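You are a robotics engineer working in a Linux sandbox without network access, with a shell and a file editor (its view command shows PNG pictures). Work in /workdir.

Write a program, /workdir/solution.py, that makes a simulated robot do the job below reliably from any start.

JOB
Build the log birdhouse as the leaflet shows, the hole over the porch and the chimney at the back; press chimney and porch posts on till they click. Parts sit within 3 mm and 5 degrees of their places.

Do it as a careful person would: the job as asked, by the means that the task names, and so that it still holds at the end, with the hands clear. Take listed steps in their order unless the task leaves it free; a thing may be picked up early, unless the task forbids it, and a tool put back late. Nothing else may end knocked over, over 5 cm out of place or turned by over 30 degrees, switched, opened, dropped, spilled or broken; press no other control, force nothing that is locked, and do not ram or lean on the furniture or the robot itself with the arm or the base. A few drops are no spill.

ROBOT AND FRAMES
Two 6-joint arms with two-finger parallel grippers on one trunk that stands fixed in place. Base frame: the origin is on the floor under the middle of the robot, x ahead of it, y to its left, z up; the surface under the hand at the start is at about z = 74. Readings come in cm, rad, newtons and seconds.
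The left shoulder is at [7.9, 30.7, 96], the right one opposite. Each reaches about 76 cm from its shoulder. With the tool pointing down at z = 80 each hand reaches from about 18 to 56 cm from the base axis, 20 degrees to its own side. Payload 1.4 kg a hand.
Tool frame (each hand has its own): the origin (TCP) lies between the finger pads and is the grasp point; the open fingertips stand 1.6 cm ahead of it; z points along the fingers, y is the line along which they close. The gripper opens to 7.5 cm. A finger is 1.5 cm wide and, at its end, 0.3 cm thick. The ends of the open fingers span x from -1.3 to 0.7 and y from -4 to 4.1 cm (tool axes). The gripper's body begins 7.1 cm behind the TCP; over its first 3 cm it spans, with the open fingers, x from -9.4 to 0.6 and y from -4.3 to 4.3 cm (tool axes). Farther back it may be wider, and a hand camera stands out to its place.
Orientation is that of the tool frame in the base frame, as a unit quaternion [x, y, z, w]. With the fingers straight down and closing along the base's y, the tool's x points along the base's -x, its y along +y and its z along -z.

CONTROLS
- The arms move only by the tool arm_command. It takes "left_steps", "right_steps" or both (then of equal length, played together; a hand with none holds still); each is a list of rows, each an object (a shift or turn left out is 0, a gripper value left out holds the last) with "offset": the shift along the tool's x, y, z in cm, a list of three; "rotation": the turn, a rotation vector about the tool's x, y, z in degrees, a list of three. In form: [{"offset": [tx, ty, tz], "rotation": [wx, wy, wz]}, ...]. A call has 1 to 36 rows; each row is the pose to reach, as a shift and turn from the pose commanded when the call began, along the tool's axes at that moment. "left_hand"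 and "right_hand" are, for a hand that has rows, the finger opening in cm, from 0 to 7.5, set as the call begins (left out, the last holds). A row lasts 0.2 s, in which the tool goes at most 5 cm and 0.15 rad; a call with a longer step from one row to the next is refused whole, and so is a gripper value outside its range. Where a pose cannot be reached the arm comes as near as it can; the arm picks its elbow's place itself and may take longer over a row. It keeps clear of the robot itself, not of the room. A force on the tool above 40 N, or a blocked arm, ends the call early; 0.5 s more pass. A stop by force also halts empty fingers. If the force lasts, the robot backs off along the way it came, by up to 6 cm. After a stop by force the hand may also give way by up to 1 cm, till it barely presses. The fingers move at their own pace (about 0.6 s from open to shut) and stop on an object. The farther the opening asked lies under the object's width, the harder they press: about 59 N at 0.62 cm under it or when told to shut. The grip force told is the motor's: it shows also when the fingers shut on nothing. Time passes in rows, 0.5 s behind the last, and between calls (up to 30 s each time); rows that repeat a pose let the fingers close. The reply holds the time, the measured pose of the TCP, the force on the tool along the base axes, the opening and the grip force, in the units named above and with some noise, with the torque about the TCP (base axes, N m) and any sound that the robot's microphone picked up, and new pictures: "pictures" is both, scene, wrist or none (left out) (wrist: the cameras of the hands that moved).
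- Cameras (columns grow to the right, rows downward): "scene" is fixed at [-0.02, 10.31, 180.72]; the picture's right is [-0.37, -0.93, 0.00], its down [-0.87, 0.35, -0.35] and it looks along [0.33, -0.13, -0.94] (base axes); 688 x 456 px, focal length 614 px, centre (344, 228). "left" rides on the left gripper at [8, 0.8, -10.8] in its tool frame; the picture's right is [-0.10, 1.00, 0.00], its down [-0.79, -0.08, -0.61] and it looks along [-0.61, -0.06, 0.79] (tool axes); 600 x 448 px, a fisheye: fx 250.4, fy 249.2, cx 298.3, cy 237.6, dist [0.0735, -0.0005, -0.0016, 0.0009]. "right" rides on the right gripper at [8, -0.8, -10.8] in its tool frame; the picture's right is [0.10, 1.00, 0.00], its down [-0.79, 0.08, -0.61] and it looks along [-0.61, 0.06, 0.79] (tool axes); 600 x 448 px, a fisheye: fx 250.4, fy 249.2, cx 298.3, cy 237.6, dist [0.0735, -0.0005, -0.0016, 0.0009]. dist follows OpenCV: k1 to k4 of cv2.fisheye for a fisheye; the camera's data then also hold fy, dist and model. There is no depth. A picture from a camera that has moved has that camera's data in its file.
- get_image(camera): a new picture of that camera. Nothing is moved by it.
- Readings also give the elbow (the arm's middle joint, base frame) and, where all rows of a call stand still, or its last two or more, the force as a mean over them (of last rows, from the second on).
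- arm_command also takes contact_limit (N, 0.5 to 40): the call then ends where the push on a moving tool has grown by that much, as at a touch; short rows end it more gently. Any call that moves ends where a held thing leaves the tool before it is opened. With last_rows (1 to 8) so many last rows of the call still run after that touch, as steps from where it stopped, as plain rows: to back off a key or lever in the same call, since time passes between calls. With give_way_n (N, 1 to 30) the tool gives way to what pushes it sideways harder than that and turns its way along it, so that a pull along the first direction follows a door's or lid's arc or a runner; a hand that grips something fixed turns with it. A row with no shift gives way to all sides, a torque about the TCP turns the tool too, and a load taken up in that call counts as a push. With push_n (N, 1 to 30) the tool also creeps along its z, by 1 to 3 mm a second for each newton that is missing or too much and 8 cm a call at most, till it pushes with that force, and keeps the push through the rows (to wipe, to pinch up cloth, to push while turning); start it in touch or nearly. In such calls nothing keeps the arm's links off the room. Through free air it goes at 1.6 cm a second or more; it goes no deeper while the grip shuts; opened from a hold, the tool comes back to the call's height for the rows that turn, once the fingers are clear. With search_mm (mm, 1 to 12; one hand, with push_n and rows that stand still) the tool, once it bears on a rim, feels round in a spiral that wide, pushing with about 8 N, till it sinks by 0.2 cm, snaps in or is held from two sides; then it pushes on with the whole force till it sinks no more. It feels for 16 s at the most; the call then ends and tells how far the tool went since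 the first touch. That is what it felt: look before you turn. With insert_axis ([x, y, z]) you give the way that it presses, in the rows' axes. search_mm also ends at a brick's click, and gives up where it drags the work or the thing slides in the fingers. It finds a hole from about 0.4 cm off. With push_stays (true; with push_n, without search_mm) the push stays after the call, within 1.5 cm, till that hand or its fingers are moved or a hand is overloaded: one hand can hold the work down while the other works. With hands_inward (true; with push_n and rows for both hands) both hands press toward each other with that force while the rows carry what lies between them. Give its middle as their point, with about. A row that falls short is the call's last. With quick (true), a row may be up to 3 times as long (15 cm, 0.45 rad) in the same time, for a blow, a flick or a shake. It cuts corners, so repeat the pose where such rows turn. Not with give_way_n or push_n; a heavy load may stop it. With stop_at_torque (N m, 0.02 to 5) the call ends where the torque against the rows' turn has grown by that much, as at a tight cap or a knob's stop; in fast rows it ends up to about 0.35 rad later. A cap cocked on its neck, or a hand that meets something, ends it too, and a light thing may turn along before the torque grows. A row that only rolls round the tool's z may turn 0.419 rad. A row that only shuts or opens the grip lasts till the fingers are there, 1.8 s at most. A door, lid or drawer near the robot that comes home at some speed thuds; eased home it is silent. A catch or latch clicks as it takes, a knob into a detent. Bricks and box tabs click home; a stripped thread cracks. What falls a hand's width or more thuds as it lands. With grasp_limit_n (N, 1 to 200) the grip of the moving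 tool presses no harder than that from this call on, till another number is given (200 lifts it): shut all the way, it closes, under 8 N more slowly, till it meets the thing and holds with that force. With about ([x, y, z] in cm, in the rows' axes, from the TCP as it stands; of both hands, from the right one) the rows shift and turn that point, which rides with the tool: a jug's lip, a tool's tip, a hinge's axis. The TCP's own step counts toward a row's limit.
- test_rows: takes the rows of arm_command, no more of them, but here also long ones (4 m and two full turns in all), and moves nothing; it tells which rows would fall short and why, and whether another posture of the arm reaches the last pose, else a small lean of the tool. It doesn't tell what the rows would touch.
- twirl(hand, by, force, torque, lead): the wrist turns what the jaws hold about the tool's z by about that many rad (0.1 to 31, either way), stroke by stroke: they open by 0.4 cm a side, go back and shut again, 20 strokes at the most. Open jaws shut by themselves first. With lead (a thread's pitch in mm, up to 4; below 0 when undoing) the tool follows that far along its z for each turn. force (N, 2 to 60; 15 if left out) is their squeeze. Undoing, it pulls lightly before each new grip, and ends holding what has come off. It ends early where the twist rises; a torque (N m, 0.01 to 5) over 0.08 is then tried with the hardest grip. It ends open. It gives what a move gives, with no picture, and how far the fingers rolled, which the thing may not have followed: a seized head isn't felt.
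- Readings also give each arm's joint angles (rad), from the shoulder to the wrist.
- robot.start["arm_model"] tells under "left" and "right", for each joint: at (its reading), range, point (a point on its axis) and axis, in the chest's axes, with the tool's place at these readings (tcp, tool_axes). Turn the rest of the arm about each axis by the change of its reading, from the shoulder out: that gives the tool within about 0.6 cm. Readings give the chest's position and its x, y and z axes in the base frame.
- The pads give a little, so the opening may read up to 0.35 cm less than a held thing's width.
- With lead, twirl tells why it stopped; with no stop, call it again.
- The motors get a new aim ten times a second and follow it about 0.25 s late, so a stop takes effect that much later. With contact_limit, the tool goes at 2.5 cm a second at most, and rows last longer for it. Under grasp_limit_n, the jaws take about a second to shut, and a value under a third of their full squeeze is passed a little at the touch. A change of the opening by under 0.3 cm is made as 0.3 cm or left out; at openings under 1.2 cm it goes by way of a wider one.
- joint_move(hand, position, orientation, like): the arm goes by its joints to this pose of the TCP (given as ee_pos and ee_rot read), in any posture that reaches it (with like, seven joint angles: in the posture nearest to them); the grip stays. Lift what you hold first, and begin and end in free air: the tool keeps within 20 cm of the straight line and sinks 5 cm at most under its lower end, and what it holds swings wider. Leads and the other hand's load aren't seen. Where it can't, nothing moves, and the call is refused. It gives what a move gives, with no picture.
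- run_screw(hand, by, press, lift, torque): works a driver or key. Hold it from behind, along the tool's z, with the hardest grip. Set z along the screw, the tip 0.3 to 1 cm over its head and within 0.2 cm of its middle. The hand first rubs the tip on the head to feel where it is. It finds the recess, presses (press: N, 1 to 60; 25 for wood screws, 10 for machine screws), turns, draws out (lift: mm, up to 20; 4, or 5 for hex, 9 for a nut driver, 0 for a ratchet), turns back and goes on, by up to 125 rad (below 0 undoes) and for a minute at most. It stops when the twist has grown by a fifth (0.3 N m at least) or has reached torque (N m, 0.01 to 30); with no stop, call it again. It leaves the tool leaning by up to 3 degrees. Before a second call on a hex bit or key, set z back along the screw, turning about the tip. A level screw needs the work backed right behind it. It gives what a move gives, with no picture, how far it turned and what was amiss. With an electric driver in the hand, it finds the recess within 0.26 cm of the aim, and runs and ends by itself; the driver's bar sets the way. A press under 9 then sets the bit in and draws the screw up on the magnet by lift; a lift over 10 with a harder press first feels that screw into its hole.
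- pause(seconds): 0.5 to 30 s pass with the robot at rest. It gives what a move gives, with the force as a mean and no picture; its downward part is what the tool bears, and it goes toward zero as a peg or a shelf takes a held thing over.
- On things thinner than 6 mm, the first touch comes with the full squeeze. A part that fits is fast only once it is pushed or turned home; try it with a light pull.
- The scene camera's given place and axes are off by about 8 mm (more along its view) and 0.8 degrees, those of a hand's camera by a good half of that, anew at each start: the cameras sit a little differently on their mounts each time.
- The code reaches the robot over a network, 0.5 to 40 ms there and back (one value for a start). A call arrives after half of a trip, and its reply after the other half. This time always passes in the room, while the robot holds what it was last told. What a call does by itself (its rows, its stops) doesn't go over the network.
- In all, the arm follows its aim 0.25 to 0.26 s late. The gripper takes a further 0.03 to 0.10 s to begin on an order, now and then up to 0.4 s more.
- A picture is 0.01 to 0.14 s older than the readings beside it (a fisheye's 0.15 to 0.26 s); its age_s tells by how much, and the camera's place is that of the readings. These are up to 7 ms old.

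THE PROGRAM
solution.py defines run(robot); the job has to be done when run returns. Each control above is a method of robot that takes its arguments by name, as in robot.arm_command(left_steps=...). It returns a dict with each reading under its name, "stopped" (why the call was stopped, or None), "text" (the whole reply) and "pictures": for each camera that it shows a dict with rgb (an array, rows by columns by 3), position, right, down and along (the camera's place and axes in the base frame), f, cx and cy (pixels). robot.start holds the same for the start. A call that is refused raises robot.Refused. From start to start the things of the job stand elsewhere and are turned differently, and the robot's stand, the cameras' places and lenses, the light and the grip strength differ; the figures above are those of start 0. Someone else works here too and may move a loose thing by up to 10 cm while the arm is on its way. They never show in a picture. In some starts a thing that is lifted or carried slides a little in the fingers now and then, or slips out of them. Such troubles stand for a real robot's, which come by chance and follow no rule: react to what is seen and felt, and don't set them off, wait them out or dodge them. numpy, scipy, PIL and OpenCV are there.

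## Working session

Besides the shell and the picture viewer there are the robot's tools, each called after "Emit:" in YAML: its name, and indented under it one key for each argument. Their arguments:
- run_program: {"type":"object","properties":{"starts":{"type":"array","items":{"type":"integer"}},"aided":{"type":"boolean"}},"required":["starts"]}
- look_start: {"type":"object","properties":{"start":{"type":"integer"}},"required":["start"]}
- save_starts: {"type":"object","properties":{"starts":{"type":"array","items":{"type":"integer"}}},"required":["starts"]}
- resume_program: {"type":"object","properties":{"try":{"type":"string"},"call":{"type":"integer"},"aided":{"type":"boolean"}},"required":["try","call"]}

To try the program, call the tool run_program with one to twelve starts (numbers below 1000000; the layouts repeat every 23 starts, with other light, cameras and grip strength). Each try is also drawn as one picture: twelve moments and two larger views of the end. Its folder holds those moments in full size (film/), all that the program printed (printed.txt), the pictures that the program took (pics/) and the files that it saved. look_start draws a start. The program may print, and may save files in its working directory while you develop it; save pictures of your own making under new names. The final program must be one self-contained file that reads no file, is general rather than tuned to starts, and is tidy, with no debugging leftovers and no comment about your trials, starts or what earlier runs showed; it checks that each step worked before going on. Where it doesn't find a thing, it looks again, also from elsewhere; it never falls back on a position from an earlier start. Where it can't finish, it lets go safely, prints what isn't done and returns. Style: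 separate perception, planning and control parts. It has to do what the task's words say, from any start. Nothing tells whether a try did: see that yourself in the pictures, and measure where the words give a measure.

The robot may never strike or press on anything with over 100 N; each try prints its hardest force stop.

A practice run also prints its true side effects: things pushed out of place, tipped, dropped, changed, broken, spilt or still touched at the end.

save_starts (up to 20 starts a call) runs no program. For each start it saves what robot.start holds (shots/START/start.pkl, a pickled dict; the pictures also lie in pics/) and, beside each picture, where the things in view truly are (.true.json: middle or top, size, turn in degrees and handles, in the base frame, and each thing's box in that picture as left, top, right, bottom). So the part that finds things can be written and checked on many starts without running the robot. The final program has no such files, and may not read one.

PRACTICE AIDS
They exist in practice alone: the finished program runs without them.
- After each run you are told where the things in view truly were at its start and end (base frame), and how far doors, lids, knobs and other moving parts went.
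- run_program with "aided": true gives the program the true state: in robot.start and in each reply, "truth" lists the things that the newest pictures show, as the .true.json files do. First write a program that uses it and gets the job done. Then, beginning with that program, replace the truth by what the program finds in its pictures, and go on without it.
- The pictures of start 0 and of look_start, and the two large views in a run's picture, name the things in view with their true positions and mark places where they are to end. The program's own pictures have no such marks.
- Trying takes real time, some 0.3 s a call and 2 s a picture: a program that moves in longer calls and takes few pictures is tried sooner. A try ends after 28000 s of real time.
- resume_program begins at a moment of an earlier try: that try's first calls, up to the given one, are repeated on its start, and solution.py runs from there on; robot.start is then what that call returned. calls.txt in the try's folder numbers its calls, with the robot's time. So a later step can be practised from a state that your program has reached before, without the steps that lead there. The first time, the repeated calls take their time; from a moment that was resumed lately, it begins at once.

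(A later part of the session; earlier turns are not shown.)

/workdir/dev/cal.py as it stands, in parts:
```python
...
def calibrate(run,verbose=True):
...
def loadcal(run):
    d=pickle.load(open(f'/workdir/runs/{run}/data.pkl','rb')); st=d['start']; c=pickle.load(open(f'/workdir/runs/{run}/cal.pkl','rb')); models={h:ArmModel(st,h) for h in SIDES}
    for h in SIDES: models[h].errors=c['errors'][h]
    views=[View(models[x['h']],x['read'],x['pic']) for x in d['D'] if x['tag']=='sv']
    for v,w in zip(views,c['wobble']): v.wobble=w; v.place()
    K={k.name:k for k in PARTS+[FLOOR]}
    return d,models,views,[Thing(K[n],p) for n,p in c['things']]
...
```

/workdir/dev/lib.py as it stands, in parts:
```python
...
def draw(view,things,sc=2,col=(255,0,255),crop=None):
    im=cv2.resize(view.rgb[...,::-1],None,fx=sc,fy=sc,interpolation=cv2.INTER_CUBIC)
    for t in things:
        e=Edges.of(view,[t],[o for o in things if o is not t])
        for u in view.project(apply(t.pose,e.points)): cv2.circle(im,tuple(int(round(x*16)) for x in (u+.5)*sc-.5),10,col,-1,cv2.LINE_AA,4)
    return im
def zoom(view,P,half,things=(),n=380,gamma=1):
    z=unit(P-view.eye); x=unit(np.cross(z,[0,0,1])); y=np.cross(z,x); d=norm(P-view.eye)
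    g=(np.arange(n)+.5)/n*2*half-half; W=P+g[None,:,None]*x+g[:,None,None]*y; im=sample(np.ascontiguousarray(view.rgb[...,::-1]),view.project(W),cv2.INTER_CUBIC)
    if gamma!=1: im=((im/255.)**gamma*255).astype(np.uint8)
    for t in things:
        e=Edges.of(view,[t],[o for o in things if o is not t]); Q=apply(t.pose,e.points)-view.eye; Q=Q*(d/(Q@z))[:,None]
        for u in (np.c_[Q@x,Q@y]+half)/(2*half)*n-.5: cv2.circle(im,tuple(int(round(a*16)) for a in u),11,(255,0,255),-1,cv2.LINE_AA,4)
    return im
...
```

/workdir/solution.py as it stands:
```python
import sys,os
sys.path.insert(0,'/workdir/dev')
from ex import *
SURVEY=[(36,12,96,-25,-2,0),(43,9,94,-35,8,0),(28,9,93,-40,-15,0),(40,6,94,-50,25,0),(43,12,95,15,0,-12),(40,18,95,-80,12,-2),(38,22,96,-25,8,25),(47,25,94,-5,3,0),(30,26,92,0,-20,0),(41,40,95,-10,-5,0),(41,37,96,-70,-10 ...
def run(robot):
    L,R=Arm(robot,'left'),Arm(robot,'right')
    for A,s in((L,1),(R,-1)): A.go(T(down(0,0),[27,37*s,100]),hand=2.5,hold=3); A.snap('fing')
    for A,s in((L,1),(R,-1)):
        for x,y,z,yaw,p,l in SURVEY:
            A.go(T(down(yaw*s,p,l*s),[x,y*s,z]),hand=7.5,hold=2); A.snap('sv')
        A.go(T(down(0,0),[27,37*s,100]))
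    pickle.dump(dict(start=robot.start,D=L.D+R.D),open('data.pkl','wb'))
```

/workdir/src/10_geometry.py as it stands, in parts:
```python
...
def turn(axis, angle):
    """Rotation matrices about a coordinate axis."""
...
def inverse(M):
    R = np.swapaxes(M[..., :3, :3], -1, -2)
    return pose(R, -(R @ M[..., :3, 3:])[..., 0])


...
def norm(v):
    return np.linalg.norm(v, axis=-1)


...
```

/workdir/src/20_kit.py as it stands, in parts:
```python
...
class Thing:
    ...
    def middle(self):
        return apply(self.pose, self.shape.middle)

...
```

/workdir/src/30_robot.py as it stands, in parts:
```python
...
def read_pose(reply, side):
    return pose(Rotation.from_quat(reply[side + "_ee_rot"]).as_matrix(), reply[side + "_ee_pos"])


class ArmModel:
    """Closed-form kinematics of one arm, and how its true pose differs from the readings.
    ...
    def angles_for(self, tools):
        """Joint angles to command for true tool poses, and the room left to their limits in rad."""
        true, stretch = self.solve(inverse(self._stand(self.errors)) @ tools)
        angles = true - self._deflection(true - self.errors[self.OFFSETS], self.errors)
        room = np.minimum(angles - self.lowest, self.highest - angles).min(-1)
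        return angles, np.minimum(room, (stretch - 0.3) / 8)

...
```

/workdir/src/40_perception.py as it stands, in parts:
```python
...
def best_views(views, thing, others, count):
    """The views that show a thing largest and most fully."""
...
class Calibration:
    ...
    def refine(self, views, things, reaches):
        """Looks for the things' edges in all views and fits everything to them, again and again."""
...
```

Emit:
run_program:
  starts: [4,6,7,8,9,11,12,14]
  aided: true

```text
start 4: the program ran to its end; ended at 61 s after 50 calls; force stops 0; side effects: none; picture: runs/011_start4/film.png
truly, at the start (base frame, cm): birdhouse floor middle [53.6, 2.3, 79.4], turned -101.0 degrees; long plain log middle [39.3, 15.7, 75.0], turned 5.0 degrees; long plain log middle [56.5, 15.4, 75.0], turned -3.0 degrees; short plain log middle [33.4, -0.9, 75.0], turned -82.0 degrees; short plain log middle [37.7, -14.5, 75.0], turned 17.0 degrees; long plain log middle [36.7, 20.1, 75.0], turned 1.0 degrees; long plain log middle [56.9, 20.6, 75.0], turned -2.0 degrees; short green log middle [37.1, -22.3, 75.0], turned 2.0 degrees; short green log middle [35.9, -39.7, 75.0], turned 15.0 degrees; long green log middle [39.7, 25.5, 75.0], turned 9.0 degrees; long green log middle [61.5, 29.4, 75.0], turned 3.0 degrees; short plain log middle [36.6, -26.8, 75.0], turned -5.0 degrees; short plain log middle [35.4, -32.6, 75.0], turned 0.0 degrees; long plain log middle [41.3, 31.8, 75.0], turned -5.0 degrees; long plain log middle [57.5, 25.5, 75.0], turned 0.0 degrees; gable with a hole middle [41.2, 36.5, 77.7], turned 4.0 degrees
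truly, at the end (base frame, cm): birdhouse floor middle [53.6, 2.3, 79.4], turned -101.0 degrees; long plain log middle [39.3, 15.7, 75.0], turned 5.0 degrees; long plain log middle [56.5, 15.4, 75.0], turned -3.0 degrees; short plain log middle [33.4, -0.9, 75.0], turned -82.0 degrees; short plain log middle [37.7, -14.5, 75.0], turned 17.0 degrees; long plain log middle [36.7, 20.1, 75.0], turned 1.0 degrees; long plain log middle [56.9, 20.6, 75.0], turned -2.0 degrees; short green log middle [37.1, -22.3, 75.0], turned 2.0 degrees; short green log middle [35.9, -39.7, 75.0], turned 15.0 degrees; long green log middle [39.7, 25.5, 75.0], turned 9.0 degrees; long green log middle [61.5, 29.4, 75.0], turned 3.0 degrees; short plain log middle [36.6, -26.8, 75.0], turned -5.0 degrees; short plain log middle [35.4, -32.6, 75.0], turned 0.0 degrees; long plain log middle [41.3, 31.8, 75.0], turned -5.0 degrees; long plain log middle [57.5, 25.5, 75.0], turned 0.0 degrees; gable with a hole middle [41.2, 36.5, 77.7], turned 4.0 degrees

start 6: the program ran to its end; ended at 61 s after 50 calls; force stops 0; side effects: none; picture: runs/011_start6/film.png
truly, at the start (base frame, cm): birdhouse floor middle [54.1, 7.4, 79.4], turned -100.0 degrees; long plain log middle [35.6, 11.6, 75.0], turned -68.0 degrees; long plain log middle [59.9, 20.3, 75.0], turned -3.0 degrees; short plain log middle [36.9, -6.9, 75.0], turned -7.0 degrees; short plain log middle [38.0, -12.2, 75.0], turned -5.0 degrees; long plain log middle [39.5, 24.7, 75.0], turned -5.0 degrees; long plain log middle [59.6, 25.1, 75.0], turned -5.0 degrees; short green log middle [38.5, -17.1, 75.0], turned 5.0 degrees; short green log middle [37.9, -33.4, 75.0], turned 12.0 degrees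; long green log middle [40.1, 30.0, 75.0], turned 1.0 degrees; long green log middle [60.2, 34.4, 75.0], turned -1.0 degrees; short plain log middle [35.5, -22.2, 75.0], turned -2.0 degrees; short plain log middle [35.9, -26.8, 75.0], turned -6.0 degrees; long plain log middle [38.6, 34.2, 75.0], turned 3.0 degrees; long plain log middle [57.5, 30.5, 75.0], turned 0.0 degrees; gable with a hole middle [47.1, 40.2, 77.7], turned -8.0 degrees
truly, at the end (base frame, cm): birdhouse floor middle [54.1, 7.4, 79.4], turned -100.0 degrees; long plain log middle [35.6, 11.6, 75.0], turned -68.0 degrees; long plain log middle [59.9, 20.3, 75.0], turned -3.0 degrees; short plain log middle [36.9, -6.9, 75.0], turned -7.0 degrees; short plain log middle [38.0, -12.2, 75.0], turned -5.0 degrees; long plain log middle [39.5, 24.7, 75.0], turned -5.0 degrees; long plain log middle [59.6, 25.1, 75.0], turned -5.0 degrees; short green log middle [38.5, -17.1, 75.0], turned 5.0 degrees; short green log middle [37.9, -33.4, 75.0], turned 12.0 degrees; long green log middle [40.1, 30.0, 75.0], turned 1.0 degrees; long green log middle [60.2, 34.4, 75.0], turned -1.0 degrees; short plain log middle [35.5, -22.2, 75.0], turned -2.0 degrees; short plain log middle [35.9, -26.8, 75.0], turned -6.0 degrees; long plain log middle [38.6, 34.2, 75.0], turned 3.0 degrees; long plain log middle [57.5, 30.5, 75.0], turned 0.0 degrees; gable with a hole middle [47.1, 40.2, 77.7], turned -8.0 degrees

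start 7: the program ran to its end; ended at 60 s after 50 calls; force stops 0; side effects: none; picture: runs/011_start7/film.png
truly, at the start (base frame, cm): birdhouse floor middle [53.5, -5.8, 79.4], turned -95.0 degrees; long plain log middle [33.7, 0.6, 75.0], turned -89.0 degrees; long plain log middle [54.7, 8.4, 75.0], turned -12.0 degrees; short plain log middle [32.2, -12.1, 75.0], turned 1.0 degrees; short plain log middle [30.4, -19.5, 75.0], turned 10.0 degrees; long plain log middle [24.5, 9.0, 75.0], turned 85.0 degrees; long plain log middle [54.9, 15.2, 75.0], turned -3.0 degrees; short green log middle [34.3, -24.9, 75.0], turned -2.0 degrees; short green log middle [34.4, -42.3, 75.0], turned 21.0 degrees; long green log middle [32.7, 20.6, 75.0], turned 8.0 degrees; long green log middle [55.9, 25.7, 75.0], turned -8.0 degrees; short plain log middle [31.6, -30.9, 75.0], turned -6.0 degrees; short plain log middle [31.3, -36.0, 75.0], turned 2.0 degrees; long plain log middle [34.5, 25.5, 75.0], turned 0.0 degrees; long plain log middle [55.7, 20.0, 75.0], turned 6.0 degrees; gable with a hole middle [34.3, 30.9, 77.7], turned -15.0 degrees
truly, at the end (base frame, cm): birdhouse floor middle [53.5, -5.8, 79.4], turned -95.0 degrees; long plain log middle [33.7, 0.6, 75.0], turned -89.0 degrees; long plain log middle [54.7, 8.4, 75.0], turned -12.0 degrees; short plain log middle [32.2, -12.1, 75.0], turned 1.0 degrees; short plain log middle [30.4, -19.5, 75.0], turned 10.0 degrees; long plain log middle [24.5, 9.0, 75.0], turned 85.0 degrees; long plain log middle [54.9, 15.2, 75.0], turned -3.0 degrees; short green log middle [34.3, -24.9, 75.0], turned -2.0 degrees; short green log middle [34.4, -42.3, 75.0], turned 21.0 degrees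; long green log middle [32.7, 20.6, 75.0], turned 8.0 degrees; long green log middle [55.9, 25.7, 75.0], turned -8.0 degrees; short plain log middle [31.6, -30.9, 75.0], turned -6.0 degrees; short plain log middle [31.3, -36.0, 75.0], turned 2.0 degrees; long plain log middle [34.5, 25.5, 75.0], turned 0.0 degrees; long plain log middle [55.7, 20.0, 75.0], turned 6.0 degrees; gable with a hole middle [34.3, 30.9, 77.7], turned -15.0 degrees

start 8: the program ran to its end; ended at 60 s after 50 calls; force stops 0; side effects: none; picture: runs/011_start8/film.png
truly, at the start (base frame, cm): birdhouse floor middle [54.2, -11.4, 79.4], turned -74.0 degrees; long plain log middle [34.7, -0.3, 75.0], turned 76.0 degrees; long plain log middle [51.1, 3.7, 75.0], turned 9.0 degrees; short plain log middle [37.6, -16.8, 75.0], turned 79.0 degrees; short plain log middle [40.8, -27.1, 75.0], turned 4.0 degrees; long plain log middle [39.4, 10.5, 75.0], turned 4.0 degrees; long plain log middle [59.4, 8.9, 75.0], turned 1.0 degrees; short green log middle [35.5, -32.7, 75.0], turned 1.0 degrees; short green log middle [36.9, -47.8, 75.0], turned -16.0 degrees; long green log middle [39.7, 15.4, 75.0], turned 2.0 degrees; long green log middle [60.9, 20.8, 75.0], turned 1.0 degrees; short plain log middle [38.5, -37.0, 75.0], turned -5.0 degrees; short plain log middle [35.7, -42.0, 75.0], turned -3.0 degrees; long plain log middle [41.9, 20.7, 75.0], turned 5.0 degrees; long plain log middle [60.5, 13.7, 75.0], turned 2.0 degrees; gable with a hole middle [39.9, 26.1, 77.7], turned 8.0 degrees
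truly, at the end (base frame, cm): birdhouse floor middle [54.2, -11.4, 79.4], turned -74.0 degrees; long plain log middle [34.7, -0.3, 75.0], turned 76.0 degrees; long plain log middle [51.1, 3.7, 75.0], turned 9.0 degrees; short plain log middle [37.6, -16.8, 75.0], turned 79.0 degrees; short plain log middle [40.8, -27.1, 75.0], turned 4.0 degrees; long plain log middle [39.4, 10.5, 75.0], turned 4.0 degrees; long plain log middle [59.4, 8.9, 75.0], turned 1.0 degrees; short green log middle [35.5, -32.7, 75.0], turned 1.0 degrees; short green log middle [36.9, -47.8, 75.0], turned -16.0 degrees; long green log middle [39.7, 15.4, 75.0], turned 2.0 degrees; long green log middle [60.9, 20.8, 75.0], turned 1.0 degrees; short plain log middle [38.5, -37.0, 75.0], turned -5.0 degrees; short plain log middle [35.7, -42.0, 75.0], turned -3.0 degrees; long plain log middle [41.9, 20.7, 75.0], turned 5.0 degrees; long plain log middle [60.5, 13.7, 75.0], turned 2.0 degrees; gable with a hole middle [39.9, 26.1, 77.7], turned 8.0 degrees

start 9: the program ran to its end; ended at 60 s after 50 calls; force stops 0; side effects: none; picture: runs/011_start9/film.png
truly, at the start (base frame, cm): birdhouse floor middle [49.5, -8.2, 79.4], turned -91.0 degrees; long plain log middle [32.7, 3.3, 75.0], turned -99.0 degrees; long plain log middle [56.7, 7.9, 75.0], turned -17.0 degrees; short plain log middle [25.9, -8.1, 75.0], turned 110.0 degrees; short plain log middle [32.1, -22.0, 75.0], turned -3.0 degrees; long plain log middle [34.8, 15.6, 75.0], turned 5.0 degrees; long plain log middle [54.1, 14.7, 75.0], turned -5.0 degrees; short green log middle [33.0, -26.5, 75.0], turned 0.0 degrees; short green log middle [35.8, -42.8, 75.0], turned -1.0 degrees; long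 green log middle [35.3, 21.8, 75.0], turned 1.0 degrees; long green log middle [53.0, 25.5, 75.0], turned 1.0 degrees; short plain log middle [35.3, -30.6, 75.0], turned 179.0 degrees; short plain log middle [31.3, -36.5, 75.0], turned 9.0 degrees; long plain log middle [35.0, 28.6, 75.0], turned -9.0 degrees; long plain log middle [56.3, 19.9, 75.0], turned -1.0 degrees; gable with a hole middle [33.0, 35.1, 77.7], turned -13.0 degrees
truly, at the end (base frame, cm): birdhouse floor middle [49.5, -8.2, 79.4], turned -91.0 degrees; long plain log middle [32.7, 3.3, 75.0], turned -99.0 degrees; long plain log middle [56.7, 7.9, 75.0], turned -17.0 degrees; short plain log middle [25.9, -8.1, 75.0], turned 110.0 degrees; short plain log middle [32.1, -22.0, 75.0], turned -3.0 degrees; long plain log middle [34.8, 15.6, 75.0], turned 5.0 degrees; long plain log middle [54.1, 14.7, 75.0], turned -5.0 degrees; short green log middle [33.0, -26.5, 75.0], turned 0.0 degrees; short green log middle [35.8, -42.8, 75.0], turned -1.0 degrees; long green log middle [35.3, 21.8, 75.0], turned 1.0 degrees; long green log middle [53.0, 25.5, 75.0], turned 1.0 degrees; short plain log middle [35.3, -30.6, 75.0], turned 179.0 degrees; short plain log middle [31.3, -36.5, 75.0], turned 9.0 degrees; long plain log middle [35.0, 28.6, 75.0], turned -9.0 degrees; long plain log middle [56.3, 19.9, 75.0], turned -1.0 degrees; gable with a hole middle [33.0, 35.1, 77.7], turned -13.0 degrees

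start 11: the program ran to its end; ended at 60 s after 50 calls; force stops 0; side effects: none; picture: runs/011_start11/film.png
truly, at the start (base frame, cm): birdhouse floor middle [56.0, -6.2, 79.4], turned 8.0 degrees; long plain log middle [39.0, 8.6, 75.0], turned 1.0 degrees; long plain log middle [57.8, 9.6, 75.0], turned -8.0 degrees; short plain log middle [34.2, -15.3, 75.0], turned -176.0 degrees; short plain log middle [38.9, -22.1, 75.0], turned -5.0 degrees; long plain log middle [40.2, 14.8, 75.0], turned 0.0 degrees; long plain log middle [57.4, 15.1, 75.0], turned 3.0 degrees; short green log middle [38.7, -27.8, 75.0], turned 1.0 degrees; short green log middle [38.7, -41.0, 75.0], turned 3.0 degrees; long green log middle [38.7, 19.3, 75.0], turned -3.0 degrees; long green log middle [58.8, 24.9, 75.0], turned 0.0 degrees; short plain log middle [37.7, -32.5, 75.0], turned -3.0 degrees; short plain log middle [38.8, -36.5, 75.0], turned 0.0 degrees; long plain log middle [37.3, 25.0, 75.0], turned -3.0 degrees; long plain log middle [57.9, 21.1, 75.0], turned 1.0 degrees; gable with a hole middle [39.1, 29.8, 77.7], turned -3.0 degrees
truly, at the end (base frame, cm): birdhouse floor middle [56.0, -6.2, 79.4], turned 8.0 degrees; long plain log middle [39.0, 8.6, 75.0], turned 1.0 degrees; long plain log middle [57.8, 9.6, 75.0], turned -8.0 degrees; short plain log middle [34.2, -15.3, 75.0], turned -176.0 degrees; short plain log middle [38.9, -22.1, 75.0], turned -5.0 degrees; long plain log middle [40.2, 14.8, 75.0], turned 0.0 degrees; long plain log middle [57.4, 15.1, 75.0], turned 3.0 degrees; short green log middle [38.7, -27.8, 75.0], turned 1.0 degrees; short green log middle [38.7, -41.0, 75.0], turned 3.0 degrees; long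 green log middle [38.7, 19.3, 75.0], turned -3.0 degrees; long green log middle [58.8, 24.9, 75.0], turned 0.0 degrees; short plain log middle [37.7, -32.5, 75.0], turned -3.0 degrees; short plain log middle [38.8, -36.5, 75.0], turned 0.0 degrees; long plain log middle [37.3, 25.0, 75.0], turned -3.0 degrees; long plain log middle [57.9, 21.1, 75.0], turned 1.0 degrees; gable with a hole middle [39.1, 29.8, 77.7], turned -3.0 degrees

start 12: the program ran to its end; ended at 61 s after 50 calls; force stops 0; side effects: none; picture: runs/011_start12/film.png
truly, at the start (base frame, cm): birdhouse floor middle [48.2, -4.0, 79.4], turned -85.0 degrees; long plain log middle [32.7, 10.6, 75.0], turned 3.0 degrees; long plain log middle [53.2, 9.4, 75.0], turned -5.0 degrees; short plain log middle [31.1, -5.1, 75.0], turned 56.0 degrees; short plain log middle [32.8, -17.9, 75.0], turned 9.0 degrees; long plain log middle [32.6, 15.4, 75.0], turned -2.0 degrees; long plain log middle [50.9, 15.4, 75.0], turned 5.0 degrees; short green log middle [31.2, -24.3, 75.0], turned -6.0 degrees; short green log middle [42.3, -42.3, 75.0], turned 179.0 degrees; long green log middle [33.5, 20.3, 75.0], turned 0.0 degrees; long green log middle [52.4, 26.2, 75.0], turned 2.0 degrees; short plain log middle [32.9, -30.7, 75.0], turned 13.0 degrees; short plain log middle [32.1, -36.0, 75.0], turned 0.0 degrees; long plain log middle [34.5, 25.5, 75.0], turned 0.0 degrees; long plain log middle [54.2, 20.1, 75.0], turned -3.0 degrees; gable with a hole middle [34.2, 30.1, 77.7], turned -7.0 degrees
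truly, at the end (base frame, cm): birdhouse floor middle [48.2, -4.0, 79.4], turned -85.0 degrees; long plain log middle [32.7, 10.6, 75.0], turned 3.0 degrees; long plain log middle [53.2, 9.4, 75.0], turned -5.0 degrees; short plain log middle [31.1, -5.1, 75.0], turned 56.0 degrees; short plain log middle [32.8, -17.9, 75.0], turned 9.0 degrees; long plain log middle [32.6, 15.4, 75.0], turned -2.0 degrees; long plain log middle [50.9, 15.4, 75.0], turned 5.0 degrees; short green log middle [31.2, -24.3, 75.0], turned -6.0 degrees; short green log middle [42.3, -42.3, 75.0], turned 179.0 degrees; long green log middle [33.5, 20.3, 75.0], turned 0.0 degrees; long green log middle [52.4, 26.2, 75.0], turned 2.0 degrees; short plain log middle [32.9, -30.7, 75.0], turned 13.0 degrees; short plain log middle [32.1, -36.0, 75.0], turned 0.0 degrees; long plain log middle [34.5, 25.5, 75.0], turned 0.0 degrees; long plain log middle [54.2, 20.1, 75.0], turned -3.0 degrees; gable with a hole middle [34.2, 30.1, 77.7], turned -7.0 degrees

start 14: the program ran to its end; ended at 61 s after 50 calls; force stops 0; side effects: none; picture: runs/011_start14/film.png
truly, at the start (base frame, cm): birdhouse floor middle [48.3, -1.2, 79.4], turned -90.0 degrees; long plain log middle [35.2, 10.6, 75.0], turned 3.0 degrees; long plain log middle [52.5, 10.5, 75.0], turned 0.0 degrees; short plain log middle [32.5, -1.6, 75.0], turned 122.0 degrees; short plain log middle [36.2, -15.1, 75.0], turned 5.0 degrees; long plain log middle [35.1, 15.3, 75.0], turned 4.0 degrees; long plain log middle [58.3, 15.2, 75.0], turned 6.0 degrees; short green log middle [35.8, -25.5, 75.0], turned 180.0 degrees; short green log middle [33.5, -41.6, 75.0], turned 175.0 degrees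; long green log middle [31.7, 19.9, 75.0], turned 2.0 degrees; long green log middle [57.8, 24.7, 75.0], turned -5.0 degrees; short plain log middle [31.3, -30.1, 75.0], turned -6.0 degrees; short plain log middle [35.1, -34.8, 75.0], turned 3.0 degrees; long plain log middle [32.0, 26.5, 75.0], turned -15.0 degrees; long plain log middle [53.7, 19.9, 75.0], turned -2.0 degrees; gable with a hole middle [40.6, 36.3, 77.7], turned -13.0 degrees
truly, at the end (base frame, cm): birdhouse floor middle [48.3, -1.2, 79.4], turned -90.0 degrees; long plain log middle [35.2, 10.6, 75.0], turned 3.0 degrees; long plain log middle [52.5, 10.5, 75.0], turned 0.0 degrees; short plain log middle [32.5, -1.6, 75.0], turned 122.0 degrees; short plain log middle [36.2, -15.1, 75.0], turned 5.0 degrees; long plain log middle [35.1, 15.3, 75.0], turned 4.0 degrees; long plain log middle [58.3, 15.2, 75.0], turned 6.0 degrees; short green log middle [35.8, -25.5, 75.0], turned 180.0 degrees; short green log middle [33.5, -41.6, 75.0], turned 175.0 degrees; long green log middle [31.7, 19.9, 75.0], turned 2.0 degrees; long green log middle [57.8, 24.7, 75.0], turned -5.0 degrees; short plain log middle [31.3, -30.1, 75.0], turned -6.0 degrees; short plain log middle [35.1, -34.8, 75.0], turned 3.0 degrees; long plain log middle [32.0, 26.5, 75.0], turned -15.0 degrees; long plain log middle [53.7, 19.9, 75.0], turned -2.0 degrees; gable with a hole middle [40.6, 36.3, 77.7], turned -13.0 degrees
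```

```bash
cd /workdir/dev; (../py cal.py 011_start4 011_start6 011_start7 011_start8 011_start9 011_start11 011_start12 011_start14 > /tmp/o1 2>&1 &) ; cat > /tmp/t.py <<'E'
from cal import *
def resid(st,things):
    A=[];B=[]
    for t in st['truth']:
        c=np.array(t['centre']); o=min(things,key=lambda o:norm(o.middle[:2]-c[:2])); A.append(o.middle[:2]);B.append(c[:2])
    A=np.array(A);B=np.array(B); a=A-A.mean(0); b=B-B.mean(0); th=np.arctan2((a[:,0]*b[:,1]-a[:,1]*b[:,0]).sum(),(a*b).sum())
    r=a@turn(Z,th)[:2,:2].T-b
    return r.std(0),np.linalg.lstsq(b,r,rcond=None)[0].ravel()*100,B.mean(0)-A.mean(0),np.degrees(th).round(2)
for run in ('010_start13','010_start2'):
    d,models,views,floor,things,cal=calibrate(run,False)
    for it in range(3):
        print(run,*resid(d['start'],[floor]+things),'wob',np.std([v.wobble for v in views],0)*[1,1,1,57.3,57.3,57.3])
        cal.refine(views,[floor]+[t for t in things if t.kind in PARTS[:5]],(5,3,2))
    for m in models.values(): print(np.degrees(m.errors[:6]),m.errors[6:9],np.degrees(m.errors[9:12]))
    print(np.array([v.wobble*[1,1,1,57.3,57.3,57.3] for v in views]).T)
E
../py /tmp/t.py; sleep 120; cat /tmp/o1
```

```text
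010_start13 [0.05 0.12] [ 0.39 -0.05  0.01  0.48] [ 1.04 -0.44] -0.21 wob [0.06 0.06 0.05 0.1  0.18 0.09]
010_start13 [0.05 0.12] [ 0.41 -0.05  0.01  0.5 ] [ 1.02 -0.43] -0.19 wob [0.08 0.07 0.05 0.13 0.19 0.07]
010_start13 [0.05 0.12] [ 0.41 -0.04  0.01  0.5 ] [ 1.02 -0.43] -0.19 wob [0.09 0.07 0.05 0.13 0.19 0.07]
[-0.5  -0.86 -0.03 -3.36  2.44 -2.55] [-0.41 -0.3  -0.56] [-0.04  0.34 -0.07]
[ 0.01 -1.47 -0.93 -2.99  1.68  1.51] [0.07 0.01 1.09] [-0.1  -0.02 -0.23]
[[-0.02 -0.07 -0.01 -0.01 -0.01  0.    0.04  0.05  0.   -0.39  0.01  0.05  0.02  0.   -0.01  0.06  0.01 -0.    0.    0.03  0.02 -0.02]
 [ 0.04 -0.01  0.01  0.01  0.   -0.07 -0.04 -0.   -0.    0.29  0.01  0.04 -0.01  0.03 -0.01  0.   -0.12 -0.07 -0.03  0.01  0.03 -0.05]
 [ 0.01 -0.02  0.01  0.03 -0.01 -0.07 -0.02  0.01  0.02 -0.18  0.02 -0.01  0.02 -0.02  0.05 -0.03 -0.14 -0.01  0.    0.01  0.01 -0.05]
 [-0.12  0.04 -0.01 -0.06  0.03  0.05  0.09  0.02  0.01 -0.56  0.   -0.12  0.05 -0.01 -0.03  0.01  0.09  0.07  0.02 -0.   -0.03  0.02]
 [-0.09 -0.11 -0.03  0.03  0.05  0.02  0.07  0.06  0.03 -0.89  0.03  0.08  0.07  0.03  0.03  0.04 -0.06  0.02 -0.07 -0.    0.   -0.04]
 [ 0.06  0.04  0.01  0.04  0.08 -0.09 -0.08 -0.01 -0.02 -0.17  0.   -0.06 -0.05 -0.12 -0.08 -0.05  0.13  0.04  0.03  0.06  0.07  0.03]]
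010_start2 [0.28 0.15] [ 1.35 -0.17 -0.16  0.6 ] [0.96 0.7 ] 1.16 wob [0.04 0.03 0.04 0.06 0.06 0.09]
010_start2 [0.28 0.15] [ 1.37 -0.17 -0.16  0.62] [0.95 0.7 ] 1.16 wob [0.04 0.03 0.04 0.06 0.06 0.09]
010_start2 [0.28 0.15] [ 1.37 -0.17 -0.16  0.63] [0.95 0.7 ] 1.16 wob [0.04 0.03 0.04 0.06 0.06 0.09]
[-1.06 -1.44 -0.42 -0.96 -0.36 -1.77] [-0.1   0.32  0.07] [-0.15  0.32 -0.08]
[-0.25 -1.18 -0.73 -3.78 -2.67 -2.71] [ 0.15  0.39 -0.4 ] [-0.61  0.18 -0.06]
[[-0.01 -0.04  0.    0.01 -0.06  0.    0.07  0.07  0.01 -0.01  0.01  0.02  0.06 -0.03 -0.    0.04 -0.04 -0.07  0.    0.02  0.   -0.04]
 [ 0.01  0.03  0.01 -0.01 -0.07 -0.07 -0.04 -0.02 -0.01  0.05  0.01  0.03 -0.01  0.03 -0.03 -0.06 -0.05 -0.05 -0.04 -0.02  0.01  0.  ]
 [ 0.   -0.    0.04  0.08 -0.03 -0.07 -0.05 -0.04 -0.01  0.02  0.01 -0.01 -0.03 -0.02  0.09 -0.03 -0.05 -0.03  0.01 -0.01  0.02 -0.02]
 [-0.04  0.04 -0.03 -0.04  0.04  0.05  0.1   0.03  0.02 -0.09 -0.01 -0.14  0.02 -0.06 -0.03  0.07  0.08  0.17  0.01  0.04 -0.03 -0.  ]
 [-0.01 -0.03 -0.1  -0.07 -0.01  0.11  0.08  0.07 -0.04  0.04  0.03  0.1   0.13 -0.02  0.04 -0.06 -0.05 -0.08 -0.04  0.01 -0.   -0.07]
 [-0.01  0.04  0.14  0.11  0.12 -0.18 -0.16 -0.12  0.09 -0.04 -0.05 -0.04 -0.1  -0.02 -0.09 -0.08  0.07  0.12  0.05  0.05  0.06 -0.01]]
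```

```bash
cd /workdir/dev; sleep 45; cat /tmp/o1 | cut -c1-420; cat > /tmp/t.py <<'E'
from cal import *
d,models,views,things=loadcal('010_start2'); st=d['start']
A=[];B=[]
for t in st['truth']:
    c=np.array(t['centre']); o=min(things,key=lambda o:norm(o.middle[:2]-c[:2])); A.append(o.middle[:2]);B.append(c[:2])
A=np.array(A);B=np.array(B); a=A-A.mean(0); b=B-B.mean(0); th=np.arctan2((a[:,0]*b[:,1]-a[:,1]*b[:,0]).sum(),(a*b).sum())
print(np.c_[B,a@turn(Z,th)[:2,:2].T-b].T)
t=min(things,key=lambda o:norm(o.middle[:2]-[58,10])); ims=[zoom(v,t.middle,12,things,n=448) for v in best_views(views,t,[],2)]
d,models,views,things=loadcal('010_start13')
cv2.imwrite('/tmp/m1.png',np.hstack([np.vstack(ims),draw(views[9],things)]))
x=[x for x in d['D'] if x['tag']=='sv'][9]; print(x['read']['left_ft_force'],x['pic']['age_s'],x['cmd'][:3,3],x['read']['left_ee_pos'])
E
../py /tmp/t.py
```

```text
011_start4 [8 8] times [4.82 5.78 9.03]
   g(41,36 0.92) g(59,34 0.94) lpl(36,20 0.92) lpl(39,15 0.94) lpl(57,25 0.92) lpl(57,20 0.87) lpl(41,31 0.87) lpl(56,15 0.93) lgl(39,25 0.96) lgl(61,29 0.81) spl(37,-15 0.97) spl(33,-1 0.95) spl(36,-27 0.96) sgl(36,-23 0.77) c(55,42 0.78) sgl(35,-40 0.72) spl(35,-33 0.66) r(57,-22 0.71) pp(66,42 0.69) pp(45,52 0.61)
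   resid [0.04 0.08] shift [0.53 0.6 ] 0.45 wobble [0.28 0.29 0.21 0.16 0.25 0.08]
    [ 0.1   0.01  0.18  0.03 -1.59 -0.02  0.09  0.67  0.91] [ 0.04 -0.03 -0.09 -0.12 -0.8  -0.03  0.06  0.62  0.96]
011_start6 [8 8] times [4.71 6.19 9.28]
   g(46,41 0.95) g(51,48 0.92) lpl(35,12 0.95) lpl(59,22 0.87) lpl(39,26 0.93) lpl(37,35 0.87) lpl(56,32 0.91) lpl(59,26 0.88) lgl(59,36 0.88) lgl(39,31 0.84) spl(36,-22 0.90) spl(36,-26 0.92) spl(38,-12 0.95) spl(37,-6 0.82) sgl(38,-33 0.85) sgl(38,-16 0.93) pp(63,45 0.75) pp(59,54 0.70) r(59,-19 0.74) c(40,-41 0.50)
   resid [0.05 0.12] shift [ 0.58 -0.84] -1.21 wobble [0.03 0.03 0.04 0.06 0.06 0.06]
    [ 0.21  0.15 -0.11 -0.04 -1.51 -0.03  0.09  0.64  0.84] [-0.06 -0.12  0.19 -0.16 -1.3  -0.    0.04  0.62  0.86]
011_start7 [9 8] times [5.   5.57 8.92]
   g(52,31 0.84) g(35,31 0.88) lpl(35,26 0.96) lpl(34,1 0.95) lpl(55,9 0.93) lpl(25,9 0.95) lpl(56,15 0.90) lgl(33,21 0.90) lgl(57,26 0.85) spl(33,-12 0.94) spl(32,-36 0.86) spl(32,-31 0.85) spl(31,-19 0.96) sgl(35,-25 0.94) sgl(35,-42 0.96) pp(58,40 0.74) pp(64,32 0.70) r(56,-29 0.78) lpl(58,20 0.71)
   resid [0.29 0.1 ] shift [-0.81 -0.19] -0.01 wobble [0.03 0.03 0.03 0.04 0.06 0.07]
    [ 0.03  0.19  0.08 -0.09 -1.1  -0.02  0.    0.7   0.95] [ 0.08 -0.19 -0.18 -0.12 -1.04  0.01  0.11  0.45  0.84]
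011_start8 [8 9] times [5.74 6.05 9.36]
   g(41,26 0.94) g(59,25 0.96) lpl(40,10 0.90) lpl(35,-1 0.84) lpl(62,13 0.92) lpl(52,3 0.92) lpl(60,8 0.91) lgl(41,15 0.90) spl(41,-28 0.93) spl(38,-17 0.84) spl(36,-43 0.90) sgl(36,-33 0.92) sgl(37,-49 0.85) lpl(43,20 0.80) lgl(62,20 0.79) spl(39,-38 0.78) c(56,31 0.80) pp(30,26 0.55) pp(45,38 0.61)
   resid [0.04 0.15] shift [-0.74  0.53] 0.82 wobble [0.03 0.03 0.04 0.05 0.06 0.06]
    [-0.03  0.1   0.21 -0.09 -0.71 -0.02  0.03  0.67  0.75] [ 0.21 -0.08  0.09 -0.11 -0.56 -0.    0.08  0.52  0.84]
011_start9 [9 8] times [5.19 5.15 8.61]
   g(33,36 0.95) g(62,31 0.95) lpl(35,16 0.94) lpl(56,21 0.90) lpl(35,29 0.91) lpl(54,15 0.93) lpl(33,4 0.94) lpl(57,9 0.93) lgl(35,22 0.92) lgl(53,26 0.87) spl(36,-30 0.86) spl(32,-36 0.84) spl(33,-22 0.85) spl(26,-8 0.95) sgl(37,-43 0.94) sgl(34,-26 0.96) c(69,37 0.73) pp(43,45 0.68) pp(50,42 0.59) r(53,-34 0.65)
   resid [0.04 0.1 ] shift [-0.41 -0.4 ] -0.83 wobble [0.03 0.04 0.03 0.06 0.06 0.07]
    [ 0.18  0.3   0.06 -0.04 -0.83 -0.02  0.13  0.54  0.89] [ 0.01 -0.3  -0.07 -0.23 -1.08 -0.01  0.06  0.5   0.9 ]
011_start11 [8 8] times [4.21 6.15 7.65]
   g(39,31 0.94) g(63,34 0.96) lpl(40,9 0.92) lpl(38,26 0.95) lpl(41,15 0.95) lpl(58,10 0.93) lpl(58,22 0.89) lpl(58,16 0.93) lgl(39,20 0.85) lgl(59,26 0.88) spl(35,-15 0.94) spl(40,-22 0.90) spl(40,-36 0.84) sgl(40,-41 0.95) sgl(40,-27 0.95) c(47,42 0.83) pp(50,35 0.71) spl(39,-32 0.75) pp(38,40 0.62) r(59,-34 0.66)
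   resid [0.04 0.13] shift [-0.66 -0.54] -0.46 wobble [0.04 0.04 0.03 0.06 0.06 0.07]
    [ 0.16  0.39 -0.11  0.12 -0.91 -0.04  0.05  0.54  0.51] [ 0.05 -0.36  0.15 -0.24 -0.65 -0.03  0.08  0.7   0.79]
011_start12 [9 9] times [8.75 5.95 9.14]
   g(53,31 0.93) lpl(32,16 0.94) lpl(54,21 0.90) lpl(50,16 0.95) lpl(53,10 0.94) lpl(32,11 0.95) lgl(33,21 0.88) lgl(52,27 0.87) spl(32,-36 0.87) spl(33,-18 0.94) spl(31,-5 0.90) spl(33,-30 0.91) sgl(43,-42 0.95) sgl(31,-24 0.92) pp(37,49 0.81) c(43,38 0.76) pp(67,40 0.65) g(34,31 0.78) lpl(34,26 0.67) r(51,-25 0.61)
   resid [0.04 0.1 ] shift [ 0.23 -0.49] -0.77 wobble [0.32 0.04 0.23 0.12 0.1  0.19]
    [ 0.04  0.2  -0.08  0.07 -0.52 -0.01  0.09  0.59  0.91] [ 0.01 -0.2   0.03 -0.23 -0.63 -0.02  0.03  0.62  0.81]
011_start14 [7 7] times [10.04  6.26  9.28]
   g(58,31 0.96) g(41,36 0.92) lpl(32,26 0.90) lpl(35,10 0.88) lpl(35,15 0.90) lpl(52,10 0.90) lpl(58,14 0.91) lgl(58,24 0.90) spl(32,-2 0.87) spl(35,-16 0.95) sgl(32,-42 0.82) sgl(35,-26 0.88) lgl(31,20 0.77) lpl(54,19 0.75) spl(30,-31 0.71) spl(34,-35 0.62) pp(61,38 0.58) r(51,-29 0.66) pp(43,43 0.53)
   resid [0.04 0.13] shift [0.5 0.6] 0.97 wobble [0.05 0.07 0.1  0.08 0.09 0.08]
    [-0.02  0.24  0.18 -0.02 -1.2  -0.03  0.06  0.68  0.97] [ 0.22 -0.17 -0.16 -0.47 -0.37 -0.03  0.09  0.5   0.72]
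[[ 46.9   30.    55.4   37.2   31.    23.4   51.6   33.5   32.9   31.8   58.7   35.3   34.5   32.6   57.    38.4 ]
 [-12.    -0.3    0.8  -24.9  -29.2   -0.6    6.   -34.9  -53.3   10.4   17.2  -41.4  -47.7   14.6   11.1   20.4 ]
 [ -0.05  -0.19  -0.1   -0.05  -0.09  -0.15  -0.04   0.     0.03  -0.11  -0.07  -0.02   0.04  -0.14   1.07  -0.12]
 [ -0.     0.11   0.08  -0.08  -0.1    0.07   0.15  -0.19  -0.22   0.14   0.16  -0.13  -0.28   0.12  -0.05   0.22]]
[1.4, -0.8, -0.3] 0.192 [41. 40. 95.] [41.0, 39.86, 94.9]
```

View /tmp/m1.png

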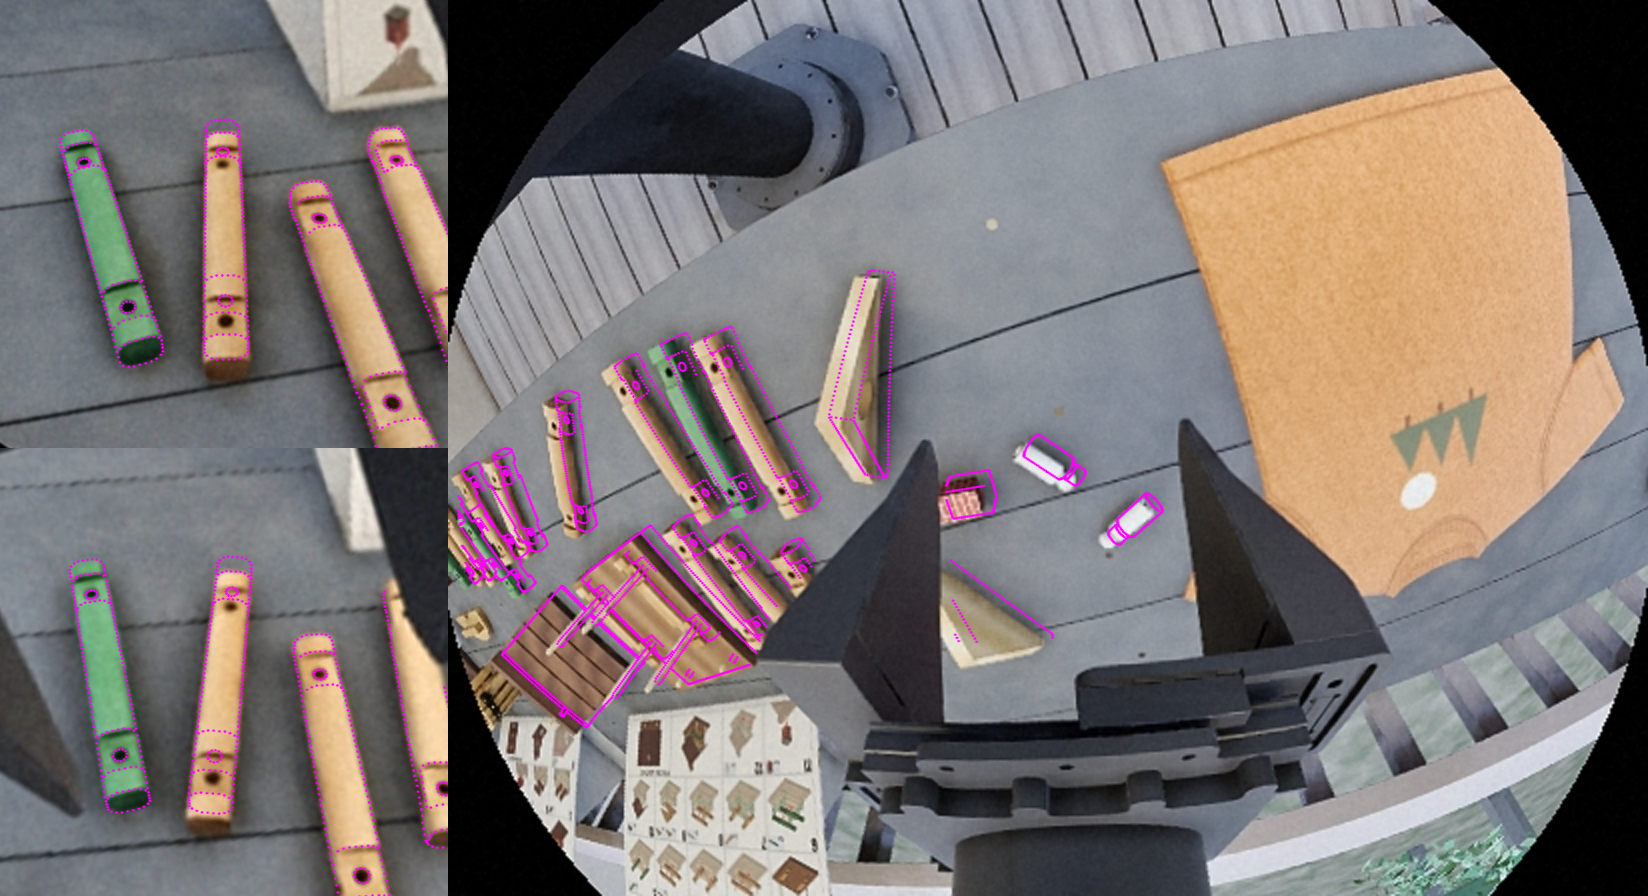

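```bash
cd /workdir; cat > /tmp/probe.py <<'E'
import sys
sys.path.insert(0,'/workdir/dev')
from lib import *
def run(robot):
    st=robot.start; m=ArmModel(st,'left'); C=read_pose(st,'left'); out=[]
    def test(G):
        D=inverse(C)@G
        try: r=robot.test_rows(left_steps=[{'offset':D[:3,3].tolist(),'rotation':np.degrees(Rotation.from_matrix(D[:3,:3]).as_rotvec()).tolist()}])
        except robot.Refused as e: return 'refused '+str(e)
        return r['text']
    for name,(yaw,p) in dict(down=(0,0),p55=(0,55),p55y45=(45,55),p30y90=(-90,30)).items():
        for y in (30,15,0,-10):
            row=[]
            for x in range(12,50,3):
                G=aim((x,y,78),yaw,p); a,room=m.angles_for(G)
                if room<0: row.append('-'); continue
                t=test(G); out.append((name,x,y,t)); row.append(len(t))
            print(name,y,row)
    seen=set()
    for o in out:
        k=''.join(c for c in o[3] if not c.isdigit())
        if k not in seen: seen.add(k); print(o)
E
cp solution.py dev/survey_solution.py; cp /tmp/probe.py solution.py
```

```text
(no output)
```

Emit:
resume_program:
  try: "010_start0"
  call: 50
  aided: true

```text
start 0: the program crashed; ended at 59 s after 0 calls; force stops 0; side effects: none; picture: runs/012_start0/film.png
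truly, at the start (base frame, cm): birdhouse floor middle [41.3, -11.7, 79.4], turned -179.0 degrees; long plain log middle [27.5, 1.8, 75.0], turned 7.0 degrees; long plain log middle [46.9, 6.0, 75.0], turned -5.0 degrees; short plain log middle [24.7, -11.3, 75.0], turned -136.0 degrees; short plain log middle [31.8, -26.4, 75.0], turned -9.0 degrees; long plain log middle [28.5, 8.9, 75.0], turned 5.0 degrees; long plain log middle [47.1, 10.5, 75.0], turned -1.0 degrees; short green log middle [27.2, -32.1, 75.0], turned 7.0 degrees; short green log middle [33.6, -45.7, 75.0], turned -5.0 degrees; long green log middle [29.4, 14.7, 75.0], turned 6.0 degrees; long green log middle [47.0, 20.0, 75.0], turned -6.0 degrees; short plain log middle [30.2, -37.2, 75.0], turned 0.0 degrees; short plain log middle [29.7, -40.7, 75.0], turned 1.0 degrees; long plain log middle [28.0, 20.5, 75.0], turned -3.0 degrees; long plain log middle [47.5, 14.7, 75.0], turned -1.0 degrees; gable with a hole middle [26.7, 25.4, 77.7], turned 7.0 degrees
truly, at the end (base frame, cm): birdhouse floor middle [41.3, -11.7, 79.4], turned -179.0 degrees; long plain log middle [27.5, 1.8, 75.0], turned 7.0 degrees; long plain log middle [46.9, 6.0, 75.0], turned -5.0 degrees; short plain log middle [24.7, -11.3, 75.0], turned -136.0 degrees; short plain log middle [31.8, -26.4, 75.0], turned -9.0 degrees; long plain log middle [28.5, 8.9, 75.0], turned 5.0 degrees; long plain log middle [47.1, 10.5, 75.0], turned -1.0 degrees; short green log middle [27.2, -32.1, 75.0], turned 7.0 degrees; short green log middle [33.6, -45.7, 75.0], turned -5.0 degrees; long green log middle [29.4, 14.7, 75.0], turned 6.0 degrees; long green log middle [47.0, 20.0, 75.0], turned -6.0 degrees; short plain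 log middle [30.2, -37.2, 75.0], turned 0.0 degrees; short plain log middle [29.7, -40.7, 75.0], turned 1.0 degrees; long plain log middle [28.0, 20.5, 75.0], turned -3.0 degrees; long plain log middle [47.5, 14.7, 75.0], turned -1.0 degrees; gable with a hole middle [26.7, 25.4, 77.7], turned 7.0 degrees
Traceback (most recent call last):
  File "solution.py", line 5, in run
    st=robot.start; m=ArmModel(st,'left'); C=read_pose(st,'left'); out=[]
                      ~~~~~~~~^^^^^^^^^^^
  File "/workdir/src/30_robot.py", line 48, in __init__
    self.given_mount = inverse(read_pose(start, side)) @ camera_pose(start["pictures"][side])
                                                                     ~~~~~~~~~~~~~~~~~^^^^^^
KeyError: 'left'
```

```bash
cd /workdir; sed -i "s|st=robot.start; m=ArmModel(st,'left');|st=robot.start; m=ArmModel(pickle.load(open('/workdir/runs/010_start0/data.pkl','rb'))['start'],'left');|" solution.py
```

```text
(no output)
```

Emit:
resume_program:
  try: "010_start0"
  call: 50
  aided: true

```text
start 0: the program ran to its end; ended at 59 s after 163 calls; force stops 0; side effects: none; picture: runs/013_start0/film.png
truly, at the start (base frame, cm): birdhouse floor middle [41.3, -11.7, 79.4], turned -179.0 degrees; long plain log middle [27.5, 1.8, 75.0], turned 7.0 degrees; long plain log middle [46.9, 6.0, 75.0], turned -5.0 degrees; short plain log middle [24.7, -11.3, 75.0], turned -136.0 degrees; short plain log middle [31.8, -26.4, 75.0], turned -9.0 degrees; long plain log middle [28.5, 8.9, 75.0], turned 5.0 degrees; long plain log middle [47.1, 10.5, 75.0], turned -1.0 degrees; short green log middle [27.2, -32.1, 75.0], turned 7.0 degrees; short green log middle [33.6, -45.7, 75.0], turned -5.0 degrees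; long green log middle [29.4, 14.7, 75.0], turned 6.0 degrees; long green log middle [47.0, 20.0, 75.0], turned -6.0 degrees; short plain log middle [30.2, -37.2, 75.0], turned 0.0 degrees; short plain log middle [29.7, -40.7, 75.0], turned 1.0 degrees; long plain log middle [28.0, 20.5, 75.0], turned -3.0 degrees; long plain log middle [47.5, 14.7, 75.0], turned -1.0 degrees; gable with a hole middle [26.7, 25.4, 77.7], turned 7.0 degrees
truly, at the end (base frame, cm): birdhouse floor middle [41.3, -11.7, 79.4], turned -179.0 degrees; long plain log middle [27.5, 1.8, 75.0], turned 7.0 degrees; long plain log middle [46.9, 6.0, 75.0], turned -5.0 degrees; short plain log middle [24.7, -11.3, 75.0], turned -136.0 degrees; short plain log middle [31.8, -26.4, 75.0], turned -9.0 degrees; long plain log middle [28.5, 8.9, 75.0], turned 5.0 degrees; long plain log middle [47.1, 10.5, 75.0], turned -1.0 degrees; short green log middle [27.2, -32.1, 75.0], turned 7.0 degrees; short green log middle [33.6, -45.7, 75.0], turned -5.0 degrees; long green log middle [29.4, 14.7, 75.0], turned 6.0 degrees; long green log middle [47.0, 20.0, 75.0], turned -6.0 degrees; short plain log middle [30.2, -37.2, 75.0], turned 0.0 degrees; short plain log middle [29.7, -40.7, 75.0], turned 1.0 degrees; long plain log middle [28.0, 20.5, 75.0], turned -3.0 degrees; long plain log middle [47.5, 14.7, 75.0], turned -1.0 degrees; gable with a hole middle [26.7, 25.4, 77.7], turned 7.0 degrees
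, 157, 21, 21, 21, 21, 21, 21, 21, 21, 21]
down 15 [158, 158, 21, 21, 21, 21, 21, 21, 21, 21, 21, 21, 21]
down 0 [158, 157, 21, 21, 21, 21, 21, 21, 21, 21, 21, 21, '-']
down -10 [158, 157, 21, 21, 21, 21, 21, 21, 21, '-', '-', '-', '-']
p55 30 ['-', '-', '-', '-', '-', '-', '-', '-', 21, 21, 21, 21, 21]
p55 15 ['-', 160, 160, 160, 160, 160, 239, 159, 21, 21, 21, 21, 21]
p55 0 [160, 160, 160, 160, 160, 160, 240, 160, 21, 21, 21, 21, 21]
p55 -10 [160, 160, 160, 160, 160, 160, 240, 160, 21, 21, 21, 21, 21]
p55y45 30 ['-', '-', '-', 159, 239, 238, 159, 21, 21, 21, 21, 21, 21]
p55y45 15 ['-', '-', '-', '-', '-', 239, 159, 21, 21, 21, 21, 21, 21]
p55y45 0 ['-', '-', '-', '-', '-', '-', '-', '-', 21, 21, 21, 21, 21]
p55y45 -10 ['-', '-', '-', '-', '-', '-', '-', '-', '-', '-', '-', '-', '-']
p30y90 30 ['-', '-', 159, 237, 21, 21, 21, 21, 21, 21, 21, 21, 21]
p30y90 15 [160, 160, 159, 237, 21, 21, 21, 21, 21, 21, 21, 21, 21]
p30y90 0 [160, 160, 160, 237, 21, 21, 21, 21, 21, 21, 21, 21, 21]
p30y90 -10 [160, 160, 160, 237, 21, 21, 21, 21, 21, 21, 21, 21, 21]
('down', 12, 30, "left hand would fall short: row 1 (row 1: the arm would meet the robot's body; short by 14.5 cm and 0.0 rad; no clear posture reaches the last pose from here)")
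('down', 18, 30, "left hand would fall short: row 1 (row 1: the arm would meet the robot's body; short by 9.8 cm and 0.0 rad; no clear posture reaches the last pose from here; it does with the tool turned by [-0.192, 0.192, 0.0] rad about the base axes)")
('down', 21, 30, "left hand would fall short: row 1 (row 1: the arm would meet the robot's body; short by 6.3 cm and 0.0 rad; another posture of the arm reaches the last pose)")
('down', 24, 30, 'every row is in reach')
('p55', 30, 15, "left hand would fall short: row 1 (row 1: the arm would meet the robot's body; short by 8.4 cm and 0.262 rad; no clear posture reaches the last pose from here; it does with the tool turned by [0.105, -0.192, 0.157] rad about the base axes)")
('p55y45', 24, 30, "left hand would fall short: row 1 (row 1: the arm would meet the robot's body; short by 13.3 cm and 0.698 rad; no clear posture reaches the last pose from here; it does with the tool turned by [0.209, 0.209, 0.436] rad about the base axes)")
('p30y90', 21, 30, "left hand would fall short: row 1 (row 1: the arm would meet the robot's body; short by 4.5 cm and 0.297 rad; no clear posture reaches the last pose from here; it does with the tool turned by [0.0, 0.454, -0.262] rad about the base axes)")
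```

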